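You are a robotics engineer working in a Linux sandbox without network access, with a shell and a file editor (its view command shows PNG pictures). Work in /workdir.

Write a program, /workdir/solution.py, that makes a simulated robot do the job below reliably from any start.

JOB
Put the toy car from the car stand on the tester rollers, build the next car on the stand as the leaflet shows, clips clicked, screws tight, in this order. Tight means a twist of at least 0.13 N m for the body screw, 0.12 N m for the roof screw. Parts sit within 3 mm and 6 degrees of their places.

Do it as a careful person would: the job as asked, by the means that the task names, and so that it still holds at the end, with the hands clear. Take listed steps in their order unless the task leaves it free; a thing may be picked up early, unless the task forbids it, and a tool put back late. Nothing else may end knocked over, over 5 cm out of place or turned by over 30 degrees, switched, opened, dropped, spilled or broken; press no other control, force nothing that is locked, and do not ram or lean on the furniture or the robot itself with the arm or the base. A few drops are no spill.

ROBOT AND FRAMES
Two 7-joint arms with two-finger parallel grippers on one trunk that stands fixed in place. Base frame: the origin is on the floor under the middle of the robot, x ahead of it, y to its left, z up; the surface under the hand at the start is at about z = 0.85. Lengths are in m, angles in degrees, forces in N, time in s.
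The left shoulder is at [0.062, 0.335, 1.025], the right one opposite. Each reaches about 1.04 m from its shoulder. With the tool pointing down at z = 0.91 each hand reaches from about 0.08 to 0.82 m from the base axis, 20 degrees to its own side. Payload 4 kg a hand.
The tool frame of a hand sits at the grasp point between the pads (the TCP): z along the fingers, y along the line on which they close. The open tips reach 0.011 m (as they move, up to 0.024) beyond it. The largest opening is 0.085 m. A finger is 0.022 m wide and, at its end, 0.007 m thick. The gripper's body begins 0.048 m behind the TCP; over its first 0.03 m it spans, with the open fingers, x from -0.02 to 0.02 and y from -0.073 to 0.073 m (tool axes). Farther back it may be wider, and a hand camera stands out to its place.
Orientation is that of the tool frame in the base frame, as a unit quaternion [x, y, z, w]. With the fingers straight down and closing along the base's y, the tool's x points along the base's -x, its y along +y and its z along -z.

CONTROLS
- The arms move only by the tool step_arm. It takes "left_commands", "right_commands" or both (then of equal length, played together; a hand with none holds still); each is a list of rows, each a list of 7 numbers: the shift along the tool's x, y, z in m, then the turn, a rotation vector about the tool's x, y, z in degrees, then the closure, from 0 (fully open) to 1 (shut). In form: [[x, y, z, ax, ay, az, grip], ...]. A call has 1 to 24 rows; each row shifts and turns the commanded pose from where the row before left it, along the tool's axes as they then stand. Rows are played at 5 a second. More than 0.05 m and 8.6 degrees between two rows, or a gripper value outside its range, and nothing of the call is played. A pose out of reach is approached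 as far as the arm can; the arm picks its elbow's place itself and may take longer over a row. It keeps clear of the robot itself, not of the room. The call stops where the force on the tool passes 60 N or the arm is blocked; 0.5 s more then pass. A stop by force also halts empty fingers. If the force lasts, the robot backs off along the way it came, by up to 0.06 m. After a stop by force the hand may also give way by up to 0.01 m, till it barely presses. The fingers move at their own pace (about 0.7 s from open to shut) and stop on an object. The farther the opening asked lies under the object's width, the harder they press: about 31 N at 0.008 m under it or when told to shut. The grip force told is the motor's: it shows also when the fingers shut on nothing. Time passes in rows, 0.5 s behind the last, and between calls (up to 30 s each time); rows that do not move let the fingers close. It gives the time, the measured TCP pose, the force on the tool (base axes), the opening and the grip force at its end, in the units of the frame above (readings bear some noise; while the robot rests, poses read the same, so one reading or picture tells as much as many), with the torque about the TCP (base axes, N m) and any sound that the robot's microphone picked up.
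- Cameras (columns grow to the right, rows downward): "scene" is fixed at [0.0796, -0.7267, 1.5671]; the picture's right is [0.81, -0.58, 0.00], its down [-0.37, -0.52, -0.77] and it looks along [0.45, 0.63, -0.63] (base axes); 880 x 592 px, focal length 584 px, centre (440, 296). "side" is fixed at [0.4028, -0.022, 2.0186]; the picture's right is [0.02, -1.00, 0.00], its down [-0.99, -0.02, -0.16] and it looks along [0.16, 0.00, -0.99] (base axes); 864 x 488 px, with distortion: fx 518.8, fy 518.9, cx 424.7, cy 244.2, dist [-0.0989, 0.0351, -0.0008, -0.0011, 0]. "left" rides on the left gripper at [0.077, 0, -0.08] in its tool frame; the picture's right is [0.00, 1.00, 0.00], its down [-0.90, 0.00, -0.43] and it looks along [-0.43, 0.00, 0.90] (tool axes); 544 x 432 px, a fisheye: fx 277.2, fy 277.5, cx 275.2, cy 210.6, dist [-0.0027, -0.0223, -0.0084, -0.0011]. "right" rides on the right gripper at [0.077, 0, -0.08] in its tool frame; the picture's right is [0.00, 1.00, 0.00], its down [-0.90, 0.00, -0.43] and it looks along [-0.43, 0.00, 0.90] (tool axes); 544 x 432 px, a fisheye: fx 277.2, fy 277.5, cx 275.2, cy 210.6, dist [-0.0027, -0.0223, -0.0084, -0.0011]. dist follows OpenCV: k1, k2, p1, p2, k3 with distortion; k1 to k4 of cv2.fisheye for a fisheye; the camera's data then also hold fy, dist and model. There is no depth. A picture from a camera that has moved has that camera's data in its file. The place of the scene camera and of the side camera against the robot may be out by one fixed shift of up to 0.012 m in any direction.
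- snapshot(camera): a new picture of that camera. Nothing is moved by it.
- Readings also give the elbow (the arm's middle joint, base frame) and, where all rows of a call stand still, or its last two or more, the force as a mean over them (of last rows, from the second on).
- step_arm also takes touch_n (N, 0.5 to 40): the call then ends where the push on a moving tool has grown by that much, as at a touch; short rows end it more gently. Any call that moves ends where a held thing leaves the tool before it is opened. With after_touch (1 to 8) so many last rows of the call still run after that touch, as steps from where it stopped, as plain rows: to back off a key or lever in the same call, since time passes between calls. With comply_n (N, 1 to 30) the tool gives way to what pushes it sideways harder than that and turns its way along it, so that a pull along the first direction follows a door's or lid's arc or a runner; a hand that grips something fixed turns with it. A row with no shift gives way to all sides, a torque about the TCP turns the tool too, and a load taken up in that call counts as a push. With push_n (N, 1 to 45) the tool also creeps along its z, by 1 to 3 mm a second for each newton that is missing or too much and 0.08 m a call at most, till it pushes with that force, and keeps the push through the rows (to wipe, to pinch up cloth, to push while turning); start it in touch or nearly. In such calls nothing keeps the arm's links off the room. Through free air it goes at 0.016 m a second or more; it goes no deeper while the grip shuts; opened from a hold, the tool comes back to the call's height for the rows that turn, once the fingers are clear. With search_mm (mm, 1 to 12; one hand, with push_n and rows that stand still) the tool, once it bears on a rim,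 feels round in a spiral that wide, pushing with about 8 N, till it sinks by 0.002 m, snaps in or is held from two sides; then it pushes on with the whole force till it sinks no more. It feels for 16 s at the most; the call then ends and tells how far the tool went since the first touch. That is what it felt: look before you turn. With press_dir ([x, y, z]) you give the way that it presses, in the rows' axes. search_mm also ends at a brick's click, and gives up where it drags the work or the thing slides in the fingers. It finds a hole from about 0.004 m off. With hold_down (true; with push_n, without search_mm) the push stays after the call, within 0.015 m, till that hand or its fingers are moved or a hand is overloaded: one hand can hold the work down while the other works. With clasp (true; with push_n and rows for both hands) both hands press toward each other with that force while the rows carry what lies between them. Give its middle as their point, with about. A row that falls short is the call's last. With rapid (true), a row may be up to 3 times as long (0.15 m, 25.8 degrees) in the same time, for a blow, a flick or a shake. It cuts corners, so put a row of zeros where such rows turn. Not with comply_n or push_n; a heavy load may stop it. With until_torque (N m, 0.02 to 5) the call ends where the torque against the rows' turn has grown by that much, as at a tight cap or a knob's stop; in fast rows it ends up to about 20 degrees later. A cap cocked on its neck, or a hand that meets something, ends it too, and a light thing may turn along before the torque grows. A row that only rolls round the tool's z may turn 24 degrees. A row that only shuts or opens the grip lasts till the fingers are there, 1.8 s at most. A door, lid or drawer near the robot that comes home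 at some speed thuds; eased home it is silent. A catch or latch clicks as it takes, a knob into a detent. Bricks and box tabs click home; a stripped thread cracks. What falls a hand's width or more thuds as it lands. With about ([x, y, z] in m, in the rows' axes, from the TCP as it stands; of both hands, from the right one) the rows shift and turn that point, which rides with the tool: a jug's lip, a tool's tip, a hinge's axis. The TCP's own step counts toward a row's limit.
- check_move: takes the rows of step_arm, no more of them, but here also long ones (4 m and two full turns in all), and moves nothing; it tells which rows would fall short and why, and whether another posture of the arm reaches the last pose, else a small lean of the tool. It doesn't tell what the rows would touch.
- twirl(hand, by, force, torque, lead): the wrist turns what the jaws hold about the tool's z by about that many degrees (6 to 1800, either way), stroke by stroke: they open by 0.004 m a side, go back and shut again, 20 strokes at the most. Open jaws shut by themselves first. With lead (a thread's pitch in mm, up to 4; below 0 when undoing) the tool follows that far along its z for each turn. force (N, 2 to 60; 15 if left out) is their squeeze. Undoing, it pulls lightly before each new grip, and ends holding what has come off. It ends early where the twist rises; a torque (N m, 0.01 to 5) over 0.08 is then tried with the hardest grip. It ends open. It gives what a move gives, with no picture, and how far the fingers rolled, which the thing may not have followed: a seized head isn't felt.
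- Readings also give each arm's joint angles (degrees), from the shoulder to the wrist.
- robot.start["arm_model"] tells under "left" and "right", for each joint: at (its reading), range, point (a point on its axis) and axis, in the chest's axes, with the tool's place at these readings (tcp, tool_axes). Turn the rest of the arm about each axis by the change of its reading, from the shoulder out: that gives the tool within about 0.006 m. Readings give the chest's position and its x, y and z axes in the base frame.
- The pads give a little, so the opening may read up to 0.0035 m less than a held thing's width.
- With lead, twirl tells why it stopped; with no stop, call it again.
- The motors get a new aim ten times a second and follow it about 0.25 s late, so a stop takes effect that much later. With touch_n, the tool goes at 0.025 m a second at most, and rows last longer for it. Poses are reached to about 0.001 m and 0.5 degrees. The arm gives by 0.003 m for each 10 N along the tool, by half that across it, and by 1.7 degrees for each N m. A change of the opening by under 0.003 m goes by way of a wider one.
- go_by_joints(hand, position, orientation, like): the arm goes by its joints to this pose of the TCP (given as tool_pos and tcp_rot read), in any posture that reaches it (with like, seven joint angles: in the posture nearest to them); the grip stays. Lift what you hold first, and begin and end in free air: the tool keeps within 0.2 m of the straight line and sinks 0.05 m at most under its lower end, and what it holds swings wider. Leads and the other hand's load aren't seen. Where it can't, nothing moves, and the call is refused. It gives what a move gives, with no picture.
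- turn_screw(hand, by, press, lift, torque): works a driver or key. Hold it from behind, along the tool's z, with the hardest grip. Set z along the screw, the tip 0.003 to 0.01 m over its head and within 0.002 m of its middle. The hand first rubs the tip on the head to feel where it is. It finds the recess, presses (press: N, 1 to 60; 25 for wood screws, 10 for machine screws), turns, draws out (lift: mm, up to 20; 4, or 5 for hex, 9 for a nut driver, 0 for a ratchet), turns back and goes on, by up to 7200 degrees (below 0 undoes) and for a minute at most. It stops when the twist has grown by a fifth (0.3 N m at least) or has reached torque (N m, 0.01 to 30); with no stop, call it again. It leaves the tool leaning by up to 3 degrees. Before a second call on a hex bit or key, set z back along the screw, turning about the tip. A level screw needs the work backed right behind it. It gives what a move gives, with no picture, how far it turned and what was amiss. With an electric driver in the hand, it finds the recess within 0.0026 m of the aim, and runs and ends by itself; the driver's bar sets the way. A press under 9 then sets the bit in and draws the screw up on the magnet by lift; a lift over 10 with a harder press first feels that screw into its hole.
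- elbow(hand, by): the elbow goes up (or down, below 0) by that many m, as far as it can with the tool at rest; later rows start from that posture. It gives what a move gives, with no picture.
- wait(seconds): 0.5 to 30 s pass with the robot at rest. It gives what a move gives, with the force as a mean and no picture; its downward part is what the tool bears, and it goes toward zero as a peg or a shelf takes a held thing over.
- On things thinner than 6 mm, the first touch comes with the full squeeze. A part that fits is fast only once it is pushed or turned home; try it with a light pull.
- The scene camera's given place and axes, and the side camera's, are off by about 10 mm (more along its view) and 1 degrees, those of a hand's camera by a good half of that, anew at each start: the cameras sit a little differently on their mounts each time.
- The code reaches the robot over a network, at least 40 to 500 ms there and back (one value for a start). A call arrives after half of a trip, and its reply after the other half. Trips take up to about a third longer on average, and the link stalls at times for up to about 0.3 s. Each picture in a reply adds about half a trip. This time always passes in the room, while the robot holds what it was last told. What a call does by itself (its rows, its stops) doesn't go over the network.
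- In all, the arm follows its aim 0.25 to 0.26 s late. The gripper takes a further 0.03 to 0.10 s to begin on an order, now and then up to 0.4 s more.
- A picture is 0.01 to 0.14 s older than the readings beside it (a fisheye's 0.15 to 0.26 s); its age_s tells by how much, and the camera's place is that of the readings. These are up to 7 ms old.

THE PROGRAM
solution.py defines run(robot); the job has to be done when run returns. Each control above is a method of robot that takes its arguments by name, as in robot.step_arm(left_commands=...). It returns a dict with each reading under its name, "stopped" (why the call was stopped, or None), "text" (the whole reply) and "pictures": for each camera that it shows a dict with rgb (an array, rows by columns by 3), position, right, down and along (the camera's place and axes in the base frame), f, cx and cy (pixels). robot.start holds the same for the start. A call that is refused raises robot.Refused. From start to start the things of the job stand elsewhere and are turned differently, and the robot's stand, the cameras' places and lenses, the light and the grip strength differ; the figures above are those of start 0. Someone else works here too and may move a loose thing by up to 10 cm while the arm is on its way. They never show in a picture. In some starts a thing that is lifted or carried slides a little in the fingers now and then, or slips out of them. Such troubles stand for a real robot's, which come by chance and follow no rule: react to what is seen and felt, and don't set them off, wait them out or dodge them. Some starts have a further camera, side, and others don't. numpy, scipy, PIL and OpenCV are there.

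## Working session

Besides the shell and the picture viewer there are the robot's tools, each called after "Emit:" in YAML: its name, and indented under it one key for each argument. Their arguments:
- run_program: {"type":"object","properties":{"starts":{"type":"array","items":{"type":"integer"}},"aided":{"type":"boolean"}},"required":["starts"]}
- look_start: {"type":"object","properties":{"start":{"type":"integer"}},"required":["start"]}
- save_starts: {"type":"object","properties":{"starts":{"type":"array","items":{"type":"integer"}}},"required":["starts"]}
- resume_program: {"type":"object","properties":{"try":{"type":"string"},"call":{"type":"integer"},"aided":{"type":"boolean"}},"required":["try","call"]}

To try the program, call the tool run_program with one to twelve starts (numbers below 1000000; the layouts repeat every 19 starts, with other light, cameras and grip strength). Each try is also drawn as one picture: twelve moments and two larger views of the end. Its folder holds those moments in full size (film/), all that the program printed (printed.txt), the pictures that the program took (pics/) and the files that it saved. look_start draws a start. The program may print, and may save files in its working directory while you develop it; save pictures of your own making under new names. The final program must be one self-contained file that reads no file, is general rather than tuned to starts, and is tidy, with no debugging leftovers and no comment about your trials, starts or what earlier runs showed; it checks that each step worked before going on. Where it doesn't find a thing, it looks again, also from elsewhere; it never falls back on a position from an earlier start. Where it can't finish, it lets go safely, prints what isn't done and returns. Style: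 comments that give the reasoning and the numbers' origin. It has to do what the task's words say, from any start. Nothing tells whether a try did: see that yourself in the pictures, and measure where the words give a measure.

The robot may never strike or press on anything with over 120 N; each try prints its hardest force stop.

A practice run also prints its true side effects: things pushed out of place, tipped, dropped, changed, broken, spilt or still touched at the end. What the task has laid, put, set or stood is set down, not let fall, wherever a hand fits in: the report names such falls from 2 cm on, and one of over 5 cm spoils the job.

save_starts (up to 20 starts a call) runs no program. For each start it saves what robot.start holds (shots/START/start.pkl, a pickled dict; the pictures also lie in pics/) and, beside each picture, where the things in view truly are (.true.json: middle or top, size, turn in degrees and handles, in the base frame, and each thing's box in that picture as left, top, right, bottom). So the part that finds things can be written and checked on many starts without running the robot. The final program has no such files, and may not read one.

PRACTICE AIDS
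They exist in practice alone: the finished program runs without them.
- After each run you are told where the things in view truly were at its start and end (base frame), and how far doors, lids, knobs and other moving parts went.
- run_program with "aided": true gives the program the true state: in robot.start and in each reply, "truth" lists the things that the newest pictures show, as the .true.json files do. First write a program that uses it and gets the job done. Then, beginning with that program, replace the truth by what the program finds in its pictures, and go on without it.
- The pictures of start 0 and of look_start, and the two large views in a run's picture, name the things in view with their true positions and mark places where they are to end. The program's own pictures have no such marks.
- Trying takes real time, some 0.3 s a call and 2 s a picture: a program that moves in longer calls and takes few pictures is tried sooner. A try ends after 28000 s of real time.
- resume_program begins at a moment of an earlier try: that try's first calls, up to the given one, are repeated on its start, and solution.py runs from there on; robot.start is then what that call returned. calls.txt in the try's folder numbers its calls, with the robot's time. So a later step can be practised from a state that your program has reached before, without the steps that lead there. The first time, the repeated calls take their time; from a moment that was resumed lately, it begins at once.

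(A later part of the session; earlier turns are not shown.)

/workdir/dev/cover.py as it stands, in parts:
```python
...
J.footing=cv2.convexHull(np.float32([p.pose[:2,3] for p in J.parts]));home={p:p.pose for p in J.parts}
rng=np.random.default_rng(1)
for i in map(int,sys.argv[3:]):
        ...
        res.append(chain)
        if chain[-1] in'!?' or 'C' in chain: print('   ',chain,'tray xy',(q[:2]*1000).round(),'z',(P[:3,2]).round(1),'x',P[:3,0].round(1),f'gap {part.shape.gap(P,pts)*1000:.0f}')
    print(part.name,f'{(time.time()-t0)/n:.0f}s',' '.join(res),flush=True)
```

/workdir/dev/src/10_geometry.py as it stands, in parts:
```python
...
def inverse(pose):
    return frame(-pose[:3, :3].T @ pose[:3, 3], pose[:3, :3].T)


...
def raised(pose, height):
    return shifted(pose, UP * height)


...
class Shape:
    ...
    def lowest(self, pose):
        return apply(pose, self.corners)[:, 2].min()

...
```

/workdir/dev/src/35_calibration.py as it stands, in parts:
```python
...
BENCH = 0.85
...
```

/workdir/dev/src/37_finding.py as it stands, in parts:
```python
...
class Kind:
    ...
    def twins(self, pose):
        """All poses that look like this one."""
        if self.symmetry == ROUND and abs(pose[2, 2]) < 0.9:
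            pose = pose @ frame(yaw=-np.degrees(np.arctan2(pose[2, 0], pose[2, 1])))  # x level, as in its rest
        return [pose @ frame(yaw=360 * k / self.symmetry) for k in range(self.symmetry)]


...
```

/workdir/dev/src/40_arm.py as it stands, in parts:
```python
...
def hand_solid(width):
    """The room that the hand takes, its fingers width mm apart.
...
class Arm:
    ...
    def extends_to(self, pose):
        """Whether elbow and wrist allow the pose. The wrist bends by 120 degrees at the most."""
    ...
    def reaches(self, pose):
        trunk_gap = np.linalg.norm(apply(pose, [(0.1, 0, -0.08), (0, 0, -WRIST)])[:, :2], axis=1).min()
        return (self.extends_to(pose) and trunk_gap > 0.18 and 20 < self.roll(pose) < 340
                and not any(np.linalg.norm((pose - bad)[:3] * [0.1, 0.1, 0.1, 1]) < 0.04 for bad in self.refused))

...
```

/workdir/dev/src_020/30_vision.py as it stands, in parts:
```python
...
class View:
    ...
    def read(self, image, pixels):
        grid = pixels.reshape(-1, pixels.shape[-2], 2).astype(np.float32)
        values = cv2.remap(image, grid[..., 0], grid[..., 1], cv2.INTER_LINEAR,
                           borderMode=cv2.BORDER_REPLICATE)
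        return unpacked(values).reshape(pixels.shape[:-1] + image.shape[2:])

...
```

```bash
cd /workdir; python3 - <<'E'
s=open('dev/cover.py').read()
s=s.replace("""f'gap {part.shape.gap(P,pts)*1000:.0f}')""","""f'gap {part.shape.gap(P,pts)*1000:.0f}',why(part,P,pts))""")
s=s.replace("rng=np.random","""def why(part,P,pts):
    out=[]
    for k,g in enumerate(part.grasps):
        best=None
        for tw in part.kind.twins(P):
            T=tw@inverse(g.hold)
            if T[2,2]>-.47: continue
            low=(hand_solid(g.width).lowest(T)-min(part.shape.lowest(P),BENCH+.004))*1000
            gap=min(hand_solid(w).gap(T,pts,.008) for w in(g.width,g.opening))*1000
            r=''.join(a.side[0] for a in J.arms if a.reaches(T) and a.extends_to(raised(T,.045)))
            e=(low>.5,bool(r),gap,f'g{k}:L{np.degrees(np.arccos(-T[2,2])):.0f} {r or "-"} {gap:.0f}'+('' if low>.5 else f' low{low:.1f}'))
            best=max(best,e) if best else e
        if best: out.append(best[3])
    return ' | '.join(out)
rng=np.random""",1)
open('dev/cover.py','w').write(s)
E
(timeout 570 python3 dev/cover.py 22 10 2 4 5 > /tmp/a.txt 2>&1 & timeout 570 python3 dev/cover.py 20 10 6 10 > /tmp/b.txt 2>&1; wait); cat /tmp/a.txt /tmp/b.txt | cut -c1-260
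```

```text
    ! tray xy [124. 303.] z [ 1.   0.2 -0.1] x [-0.2  1.   0. ] gap 9 g10:L57 - -20 | g11:L8 l -9 | g12:L8 l -9
    ! tray xy [198. 263.] z [ 0.2 -1.  -0.1] x [1.  0.2 0. ] gap 2 g10:L57 r -10 | g11:L8 l 6 | g12:L8 l 6
    Cll tray xy [122. 129.] z [-0.9 -0.4 -0.1] x [ 0.4 -0.9  0. ] gap 1 g10:L57 lr -2 | g11:L8 lr 0 | g12:L8 lr 0
    ! tray xy [166. 243.] z [ 0.7  0.7 -0.1] x [-0.7  0.7  0. ] gap 6 g10:L57 - -16 | g11:L8 l 3 | g12:L8 l 3
    ! tray xy [153. 241.] z [-0.6  0.8 -0.1] x [-0.8 -0.6  0. ] gap 14 g10:L57 l -15 | g11:L8 l -4 | g12:L8 l -4
    Cll tray xy [144. 150.] z [-0.   1.  -0.1] x [-1. -0.  0.] gap 7 g10:L57 l -1 | g11:L8 l 8 | g12:L8 l 8
    ! tray xy [159. 214.] z [-0.7  0.7 -0.1] x [-0.7 -0.7  0. ] gap 26 g10:L57 l -13 | g11:L8 l 8 | g12:L8 l 8
    ! tray xy [168. 266.] z [-0.  -1.  -0.1] x [ 1. -0.  0.] gap 4 g10:L57 lr -4 | g11:L8 - -7 | g12:L8 l -7
    ! tray xy [169. 240.] z [-0.6  0.8 -0.1] x [-0.8 -0.6  0. ] gap 21 g10:L57 l -13 | g11:L8 l -4 | g12:L8 l -4
motor axle 1s ll ! ! Cll ! ! Cll ! ! !
    ! tray xy [120. 200.] z [-0.2 -1.   0. ] x [ 1.  -0.2  0. ] gap 7 g7:L0 lr -5 | g8:L45 lr -3 | g9:L60 lr -5 | g10:L0 lr -5 | g11:L45 l -4 | g12:L60 l -31
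    ! tray xy [148. 298.] z [ 0.8 -0.6  0. ] x [0.6 0.8 0. ] gap 22 g7:L0 l -20 | g8:L45 - -19 | g9:L60 - -14 | g10:L0 l -20 | g11:L45 l -20 | g12:L60 l -15
    ! tray xy [  6. -23.] z [ 1.  -0.3  0. ] x [ 0. -0. -1.] gap 2 g13:L0 lr -3 | g14:L45 r -43 | g15:L60 - -49 | g16:L0 lr -3 | g17:L45 lr -7 | g18:L60 - -10
    ! tray xy [-13. -48.] z [0.2 1.  0. ] x [-1.   0.2  0. ] gap 2 g7:L0 lr 3 | g8:L45 lr -8 | g9:L60 l -10 | g10:L0 lr 3 | g11:L45 r -11 | g12:L60 r -18
    ! tray xy [ 90. 364.] z [ 0.7 -0.8  0. ] x [0.8 0.7 0. ] gap 30 g7:L0 l 7 | g8:L45 l -20 | g9:L60 - -22 | g10:L0 l 7 | g11:L45 l 8 | g12:L60 l 8
horn 4s ! ! ll ! lrl ll ! lrl lrl !
/workdir/dev/cover.py:18: RuntimeWarning: invalid value encountered in arccos
  e=(low>.5,bool(r),gap,f'g{k}:L{np.degrees(np.arccos(-T[2,2])):.0f} {r or "-"} {gap:.0f}'+('' if low>.5 else f' low{low:.1f}'))
    ! tray xy [-19.   2.] z [ 0.9 -0.5  0. ] x [0.5 0.9 0. ] gap 2 g2:L0 r -6 | g3:L45 r -13 | g4:L60 r -50 | g5:L0 lr -6 | g6:L45 lr -7 | g7:L60 lr -14
    Clll tray xy [-42. -43.] z [-0.8  0.6  0. ] x [-0.6 -0.8  0. ] gap 15 g2:L0 lr -3 | g3:L45 lr -2 | g4:L60 lr -7 | g5:L0 r -3 | g6:L45 r -6 | g7:L60 r -23
    Clll tray xy [28. 78.] z [ 1.  -0.2  0. ] x [0.2 1.  0. ] gap 1 g2:L0 lr -6 | g3:L45 - -4 | g4:L60 - -6 | g5:L0 lr -6 | g6:L45 lr -2 | g7:L60 lr -13
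    Clll tray xy [ -73. -161.] z [ 0.9 -0.4  0. ] x [0.4 0.9 0. ] gap 7 g2:L0 lr -3 | g3:L45 r -6 | g4:L60 r -12 | g5:L0 lr -3 | g6:L45 l 0 | g7:L60 - -1
    ! tray xy [ 68. 159.] z [0. 1. 0.] x [-1.  0.  0.] gap 4 g2:Lnan lr -6 | g3:L45 l -6 | g4:L60 l -6 | g5:Lnan lr -6 | g6:L45 lr -5 | g7:L60 r -7
ballast ring 2s ! lll lll Clll Clll lll lll Clll ! rll
    ! tray xy [103. 205.] z [-1.  -0.2  0. ] x [ 0.2 -1.   0. ] gap 3 g8:L0 lr -3 | g9:L45 lr -5 | g10:L60 lr -11 | g11:L0 lr -3 | g12:L45 - -3 | g13:L60 - -8
    Crrl tray xy [147. 248.] z [1.  0.2 0. ] x [ 0.  0. -1.] gap 17 g14:L0 l -3 | g15:L45 - -17 | g16:L60 - -20 | g17:L0 l -3 | g18:L45 lr -1 | g19:L60 lr -1
    ! tray xy [141. 261.] z [-1.   0.2  0. ] x [-0.  0. -1.] gap 15 g14:L0 l -8 | g15:L45 lr -11 | g16:L60 lr -9 | g17:L0 - -8 | g18:L45 - -20 | g19:L60 - -19
    ! tray xy [155. 332.] z [-0.8  0.6  0. ] x [ 0. -0.  1.] gap 15 g26:L0 l -20 | g27:L45 l -14 | g28:L60 l -10 | g29:L0 l -20 | g30:L45 - -19 | g31:L60 - -20
left seat 7s rrl ! lll rll Crrl lll ! rll rl !
/workdir/dev/cover.py:18: RuntimeWarning: invalid value encountered in arccos
  e=(low>.5,bool(r),gap,f'g{k}:L{np.degrees(np.arccos(-T[2,2])):.0f} {r or "-"} {gap:.0f}'+('' if low>.5 else f' low{low:.1f}'))
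    ! tray xy [109. 266.] z [ 1. -0.  0.] x [0. 1. 0.] gap 12 g4:L0 - -9 | g5:L45 - -20 | g6:L60 - -20 | g7:L0 l -9 | g8:L45 lr -3 | g9:L60 r -5 | g11:L52 r -8 low-28.9 | g12:L30 lr -4 | g14:L52 r -8 low-28.9 | g15:L30 lr -4
    Crll tray xy [-64. 122.] z [-1.  -0.1  0. ] x [ 0.1 -1.   0. ] gap 10 g4:L0 lr -3 | g5:L45 - -2 | g6:L60 - -3 | g7:L0 lr -3 | g8:L45 l -3 | g9:L60 - -4 | g11:L47 r -13 low-21.1 | g12:L30 lr -2 | g14:L47 r -13 low-21.1 | g15:L30 lr -2
    ! tray xy [142. 325.] z [-1.  -0.1  0. ] x [ 0.1 -1.   0. ] gap 16 g4:L0 l -20 | g5:L45 lr -12 | g6:L60 lr -7 | g7:L0 - -20 | g8:L45 - -20 | g9:L60 - -20 | g11:L60 - -20 low-34.1 | g12:L30 - -20 | g14:L60 - -20 low-34.1 | g15:L30 - -20
    ! tray xy [171. 301.] z [-0. -0. -1.] x [ 0.6 -0.8  0. ] gap 5 g8:L45 lr -9 low-11.4 | g9:L30 l -13 | g10:L0 l -20 | g11:L45 lr -9 | g12:L60 r -5 | g13:L0 l -20 | g14:L45 lr -9 | g15:L60 r -5
front body screw 40s ! lll lll lll Crll lll ! lll lll !
```

```bash
cd /workdir; ls; wc -l dev/src/*.py
```

```text
dev
pics
runs
shots
solution.py
start0
   244 dev/src/10_geometry.py
    92 dev/src/20_shapes.py
   269 dev/src/30_vision.py
    69 dev/src/35_calibration.py
   272 dev/src/37_finding.py
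   246 dev/src/40_arm.py
   193 dev/src/50_parts.py
   244 dev/src/60_bench.py
   361 dev/src/70_job.py
  1990 total
```

```bash
cd /workdir; cat dev/src/10_geometry.py dev/src/20_shapes.py
```

```text
import contextlib
import copy
import functools
import itertools

import cv2
import numpy as np
from scipy.optimize import least_squares
from scipy.spatial.transform import Rotation

MM = 0.001
UP = np.array([0.0, 0.0, 1.0])


# ----------------------------------------------------------------------------
# Poses are 4 x 4 matrices, in metres.
# ----------------------------------------------------------------------------

def turn(vector):
    """The rotation matrix of a rotation vector given in degrees."""
    return Rotation.from_rotvec(np.radians(vector)).as_matrix()


def turn_vector(rot):
    return np.degrees(Rotation.from_matrix(rot).as_rotvec())


def frame(point=(0, 0, 0), rot=None, yaw=0.0):
    pose = np.eye(4)
    pose[:3, :3] = turn([0, 0, yaw]) if rot is None else rot
    pose[:3, 3] = point
    return pose


def offset(x=0.0, y=0.0, z=0.0, yaw=0.0):
    """A pose given in millimetres and degrees."""
    return frame(np.array([x, y, z]) * MM, yaw=yaw)


def inverse(pose):
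    return frame(-pose[:3, :3].T @ pose[:3, 3], pose[:3, :3].T)


def apply(pose, points):
    return np.asarray(points, float) @ pose[:3, :3].T + pose[:3, 3]


def shifted(pose, shift):
    return frame(pose[:3, 3] + shift, pose[:3, :3])


def raised(pose, height):
    return shifted(pose, UP * height)


def yaw_of(pose):
    return np.degrees(np.arctan2(pose[1, 0] - pose[0, 1], pose[0, 0] + pose[1, 1]))


def tilt_of(pose):
    return np.degrees(np.arccos(np.clip(pose[2, 2], -1, 1)))


def levelled(pose, z):
    return frame([*pose[:2, 3], z], yaw=yaw_of(pose))


def upright(pose):
    return tilt_of(pose) < 25


def wrap(angle, period=360.0):
    return (angle + period / 2) % period - period / 2


def unit(vectors):
    return vectors / (np.linalg.norm(vectors, axis=-1, keepdims=True) + 1e-12)


def first(pair):
    return pair[0]


def second(pair):
    return pair[1]


def flat_distance(a, b):
    return np.hypot(a[0] - b[0], a[1] - b[1])


class Shape:
    """A thing's outline, in millimetres in its own frame.

    boxes: (x0, x1, y0, y1, z0, z1). rods: (axis, centre, radius, from, to),
    the centre given in the two other coordinates. marks: lines of points that
    show on the surface. cores: boxes that only hide what lies behind them.
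    """

    STEP = 2 * MM  # between edge samples: some 4 pixels in a close view

    def __init__(self, boxes=(), rods=(), marks=(), cores=()):
        self.boxes = np.array([*boxes, *cores], float).reshape(-1, 3, 2) * MM
        self.rods = [(axis, np.array(centre) * MM, radius * MM, low * MM, high * MM)
                     for axis, centre, radius, low, high in rods]
        lines = [np.array(mark, float) * MM for mark in marks]
        self.hulls = [np.array(list(itertools.product(*box))) for box in self.boxes]
        for corners in self.hulls[:len(boxes)]:
            lines += [corners[[i, i | bit]] for i in range(8) for bit in (1, 2, 4) if not i & bit]
        for axis, centre, radius, low, high in rods:
            rims = [np.array(circle(axis, centre, radius, end)) * MM for end in (low, high)]
            lines += rims
            self.hulls.append(np.vstack(rims))
        samples = [self._sample(line) for line in lines] or [(np.zeros((0, 3)),) * 2]
        self.points, self.tangents = (np.vstack(part) for part in zip(*samples))
        self.corners = np.vstack(self.hulls or lines)
        self.low, self.high = self.corners.min(0), self.corners.max(0)
        self.middle = (self.low + self.high) / 2
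        self.radius = np.linalg.norm(self.high - self.low) / 2

    def _sample(self, line):
        legs = np.diff(line, axis=0)
        ends = np.cumsum(np.linalg.norm(legs, axis=1))
        count = max(1, int(round(ends[-1] / self.STEP)))
        at = (np.arange(count) + 0.5) * ends[-1] / count
        leg = np.searchsorted(ends, at)
        return line[leg + 1] - unit(legs[leg]) * (ends[leg] - at)[:, None], unit(legs[leg])

    def edges(self, eye):
        """Edge samples and their tangents, with the rods' flanks as seen from eye."""
        points, tangents = [self.points], [self.tangents]
        for axis, centre, radius, low, high in self.rods:
            away = np.delete(eye, axis) - centre
            share = radius / max(np.linalg.norm(away), radius)
            along, across = unit(away), unit(np.array([-away[1], away[0]]))
            for side in (-1, 1):
                foot = centre + radius * (share * along + side * np.sqrt(1 - share ** 2) * across)
                flank = self._sample(np.array([np.insert(foot, axis, end) for end in (low, high)]))
                points.append(flank[0])
                tangents.append(flank[1])
        return np.vstack(points), np.vstack(tangents)

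    def distance(self, points):
        """From each point to the solid; below 0 inside it."""
        gaps = [np.maximum(box[:, 0] - points, points - box[:, 1]) for box in self.boxes]
        for axis, centre, radius, low, high in self.rods:
            across = np.linalg.norm(np.delete(points, axis, axis=1) - centre, axis=1) - radius
            gaps.append(np.stack([across, np.maximum(low - points[:, axis], points[:, axis] - high)], 1))
        return np.min([np.linalg.norm(np.maximum(gap, 0), axis=1) + np.minimum(gap.max(1), 0) for gap in gaps], 0)

    def filling(self, step, inset=0.0):
        """Points that fill the solid, at most step apart, out to inset under its surface."""
        def stops(low, high):
            margin = min(inset, (high - low) / 3)
            return np.linspace(low + margin, high - margin, int(np.ceil((high - low) / step)) + 1)

        points = [point for box in self.boxes for point in itertools.product(*(stops(*side) for side in box))]
        for axis, centre, radius, low, high in self.rods:
            angles = np.linspace(0, 2 * np.pi, max(4, int(2 * np.pi * radius / step)), endpoint=False)
            ring = centre + max(radius - inset, 0) * np.stack([np.cos(angles), np.sin(angles)], 1)
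            points += [np.insert(spot, axis, level) for spot in ring for level in stops(low, high)]
        return np.array(points)

    def crust(self):
        """Points all over the solid's surface."""
        points = self.filling(4 * MM)
        return points[self.distance(points) > -MM]

    def cloud(self):
        """Fewer points, for checking a whole way."""
        return self.filling(12 * MM)

    def gap(self, pose, points, far=0.03):
        """How near the points come to the solid at pose; far at the most."""
        local = apply(inverse(pose), points)
        near = local[((local > self.low - far) & (local < self.high + far)).all(1)]
        return self.distance(near).min(initial=far)

    def lowest(self, pose):
        return apply(pose, self.corners)[:, 2].min()

    def hides(self, eye, points, skin=0.15 * MM):
        """Which of the points the solid, shrunk by skin, hides from eye."""
        ray = points - eye
        ray[np.abs(ray) < 1e-9] = 1e-9
        near = (self.boxes[:, :, 0] + skin - eye) / ray[:, None]
        far = (self.boxes[:, :, 1] - skin - eye) / ray[:, None]
        enter, leave = np.minimum(near, far).max(2), np.maximum(near, far).min(2)
        hidden = ((enter < leave) & (enter < 1) & (leave > 0)).any(1)
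        for axis, centre, radius, low, high in self.rods:
            start, way = np.delete(eye, axis) - centre, np.delete(ray, axis, axis=1)
            a, b = (way * way).sum(1), way @ start
            root = np.sqrt(np.maximum(b * b - a * (start @ start - (radius - skin) ** 2), 0))
            near = (low + skin - eye[axis]) / ray[:, axis]
            far = (high - skin - eye[axis]) / ray[:, axis]
            enter = np.maximum((-b - root) / a, np.minimum(near, far))
            leave = np.minimum((-b + root) / a, np.maximum(near, far))
            hidden |= (enter < leave) & (enter < 1) & (leave > 0)
        return hidden


class Group:
    """Shapes that move as one, for fitting. members: (shape, its pose in the group's frame)."""

    def __init__(self, members):
        self.members = members
        self.middle = apply(members[0][1], members[0][0].middle)

    def edges(self, eye):
        points, tangents = [], []
        for shape, pose in self.members:
            own = shape.edges(apply(inverse(pose), eye))
            points.append(apply(pose, own[0]))
            tangents.append(own[1] @ pose[:3, :3].T)
        return np.vstack(points), np.vstack(tangents)

    def hides(self, eye, points):
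        return np.any([shape.hides(apply(inverse(pose), eye), apply(inverse(pose), points))
                       for shape, pose in self.members], 0)


def circle(axis, centre, radius, level):
    angles = np.linspace(0, 2 * np.pi, 25)
    return [np.insert(np.array(centre) + radius * np.array([np.cos(a), np.sin(a)]), axis, level)
            for a in angles]


def block(width, length, low, high, x=0.0, y=0.0):
    return (x - width / 2, x + width / 2, y - length / 2, y + length / 2, low, high)


def prism(width, profile):
    """The edges of a solid whose side view has these corners (y, z)."""
    sides = (-width / 2, width / 2)
    return [*([(x, y, z) for y, z in profile + profile[:1]] for x in sides),
            *([(x, y, z) for x in sides] for y, z in profile)]


def outline(width, length, z, x=0.0, y=0.0):
    return [(x + i * width / 2, y + j * length / 2, z)
            for i, j in ((-1, -1), (1, -1), (1, 1), (-1, 1), (-1, -1))]


# ----------------------------------------------------------------------------
# The things of the job, measured in calibrated close-up pictures. Each frame
# has its origin under the middle of the thing, y to the car's rear, z up.
# ----------------------------------------------------------------------------

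DECK = 5.3  # the chassis's top face, on which the parts sit
PEG_TOP = 14.0
FRONT_POST, REAR_POST = -28.9, 65.9
PEGS = {"front axle": (0, -48.3), "dashboard": (0, -11.8), "horn": (0, 1.0),
        "left seat": (13.2, 19.5), "right seat": (-13.2, 19.5), "motor axle": (0, 47.3)}
PEG_SIZES = {"front axle": (10, 5), "dashboard": (21.5, 4), "horn": (14, 5),
             "left seat": (6.5, 6.5), "right seat": (6.5, 6.5), "motor axle": (18, 3.5)}

CHASSIS = Shape(
    boxes=[*(block(*PEG_SIZES[name], DECK, PEG_TOP, *PEGS[name]) for name in PEGS),
           block(3, 39.3, 2, 13.5, 27.5, 1.5), block(3, 39.3, 2, 13.5, -27.5, 1.5),
           block(15, 55.3, 0, 2, 33, 1.6), block(15, 55.3, 0, 2, -33, 1.6)],
    rods=[(2, (0, FRONT_POST), 4.2, DECK, 28), (2, (0, REAR_POST), 4.2, DECK, 28)],
    marks=[*([(x, -62, DECK), (x, 71, DECK)] for x in (-25.3, 25.3)),
           *([(-18, y, 2), (18, y, 2)] for y in (-82.4, 82.4))],
    cores=[block(50, 133, 0, DECK, 0, 4.5), block(50, 164, 0, 2)])

STAND = Shape(
    boxes=[block(50, 4, -4, 7, 0, 88.3), block(50, 4, -4, 7, 0, -88.3),
           block(2, 28, -4, 4, 43.3), block(2, 28, -4, 4, -43.3)],
    marks=[*([(x, -86, 0), (x, 86, 0)] for x in (-25, 25)),
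           *([(25 * i, 14 * j, 0), (42 * i, 14 * j, 0)] for i in (-1, 1) for j in (-1, 1))],
    cores=[block(50, 172, -4, 0), block(84, 28, -4, 0)])


def axle_shape(width, length, height, y):
    return Shape(boxes=[block(width, length, 0, height)],
                 rods=[(0, (y, 4), 17, 31, 41), (0, (y, 4), 17, -41, -31)])


MOTOR_AXLE = axle_shape(36, 22, 20, 4)
FRONT_AXLE = axle_shape(30, 14, 18, 0)
HORN = Shape(boxes=[block(29.4, 11.4, 0, 16)])
BALLAST = Shape(rods=[(2, (0, 0), 9.5, 0, 16)], marks=[circle(2, (0, 0), 5.5, 16)])
SEAT = Shape(marks=prism(18.2, [(-9.7, 1), (9.7, 1), (9.7, 34.4), (5.5, 34.4), (5.5, 17.4), (-9.7, 17.4)]),
             cores=[block(18.2, 19.4, 0, 17.4), block(18.2, 4.2, 17.4, 34.4, 0, 7.6)])
DASHBOARD = Shape(boxes=[block(43.6, 8.4, 0, 34.4)], rods=[(1, (12.6, 27.5), 7, 6.2, 8.5)])
SHANK = 17.0
THREAD, PITCH = 4.0, 0.7  # an M4 screw; its head stands THREAD high when the thread first touches
SCREW_HEAD = (2, (0, 0), 7.5, SHANK, 28)
SCREW = Shape(rods=[SCREW_HEAD, (2, (0, 0), 2.4, 0.2, SHANK)])

ROOF_HOLE = 6.4
ROOF = Shape(marks=[*([(x, -15, 7), (x, 15, 7)] for x in (-28.3, 28.3)),
                    *([(-21, y, 7), (21, y, 7)] for y in (-22.6, 22.6)),
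                    *([(-14, y - 6.5, 7), (0, y, 7), (14, y - 6.5, 7)] for y in (-7.7, -4.9)),
                    circle(2, (0, ROOF_HOLE), 3.3, 7)],
             cores=[block(56.6, 45, 4.5, 7), block(56.6, 30, 0, 7)])

# The body is rounded, so only its windows, cabin roof and screw holes give true edges.
BODY_FOOT, BOSS_TOP, CABIN_TOP = 3.0, 37.5, 51.0  # the foot's height is over the chassis's
ROOF_PLACE = (0, 18.2, 47.0)
BODY_CORES = [block(80, 130, 0, 24), block(56, 162, 0, 20), block(58, 130, 24, 35.5, 0, 6),
              block(51, 45.5, 36, CABIN_TOP, 0, 15.9)]
BODY = Shape(marks=[[(-24, -18, 36.6), (24, -18, 36.6)], [(-24, 50.6, 37), (24, 50.6, 37)],
                    *(circle(2, (0, y), 3.3, BOSS_TOP) for y in (FRONT_POST, REAR_POST)),
                    outline(51, 45.5, CABIN_TOP, 0, 15.9), circle(2, (0, 24.6), 3.3, CABIN_TOP)],
             cores=BODY_CORES)
CAR = Shape(marks=[[(-24, -17.7, 36.5), (24, -17.7, 36.5)], [(-24, 51.2, 35.6), (24, 51.2, 35.6)],
                   *([(x, 2.6, 54), (x, 32.6, 54)] for x in (-28.3, 28.3)),
                   *([(-21, y, 54), (21, y, 54)] for y in (-5.8, 41)),
                   circle(2, (0, 24.6), 3, 54), circle(2, (0, FRONT_POST), 3, 38)],
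            cores=[*BODY_CORES, block(55, 44, 48, 54, 0, ROOF_PLACE[1])])

# The tester's frame lies on the bench, with its control box toward -y.
ROLLER_TOP = 49.0
TESTER_CORES = [block(14, 194, 0, 61, -57.5), block(14, 194, 0, 61, 57.5), block(126, 80, 0, 35, 0, -140)]
TESTER = Shape(marks=[*(outline(14, 194, 61, x) for x in (-57.5, 57.5)),
                      *([(-48, y, 46.5), (48, y, 46.5)] for y in (-73, -25.5, 25.5, 73))],
               cores=TESTER_CORES)

# The parts' tray: a rim, a bar for screws, and rests for axles, chassis and roof.
TRAY_RIM = 12.0
TRAY_OUTLINE = outline(191, 495, TRAY_RIM)
TRAY = Shape(boxes=[block(20, 122, 4, 20, 44, 169), *(block(32, 22, 4, 19, 43.5, y) for y in (55, -10)),
                    *(block(50, 8, 4, 14, -46.5, y) for y in (200, 100))],
             marks=[TRAY_OUTLINE],
             cores=[*(block(5.2, 497, 0, TRAY_RIM, x) for x in (-94, 94)),
                    *(block(193, 5.2, 0, TRAY_RIM, 0, y) for y in (-246, 246)), block(40, 36, 4, 20, -46.5, -208)])
AXLE_RESTS = [offset(44, y, z, yaw) for y, z in ((215, 20), (170, 20), (125, 20), (55, 19), (-10, 19)) for yaw in (0, 180)]
# Behind it stand bins and instruments, up to 55 mm high; the lane to the car stand is clear.
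BACK_ROW = Shape(cores=[(104, 300, -450, -35, 52, 55), (190, 300, -35, 125, 52, 55)])

# The electric driver is not used, but it stands 0.21 m tall among the things.
DRIVER_CAP = (2, (0, 0), 18, 180, 208)
DRIVER = Shape(rods=[DRIVER_CAP], cores=[block(32, 32, 0, 180)])
```

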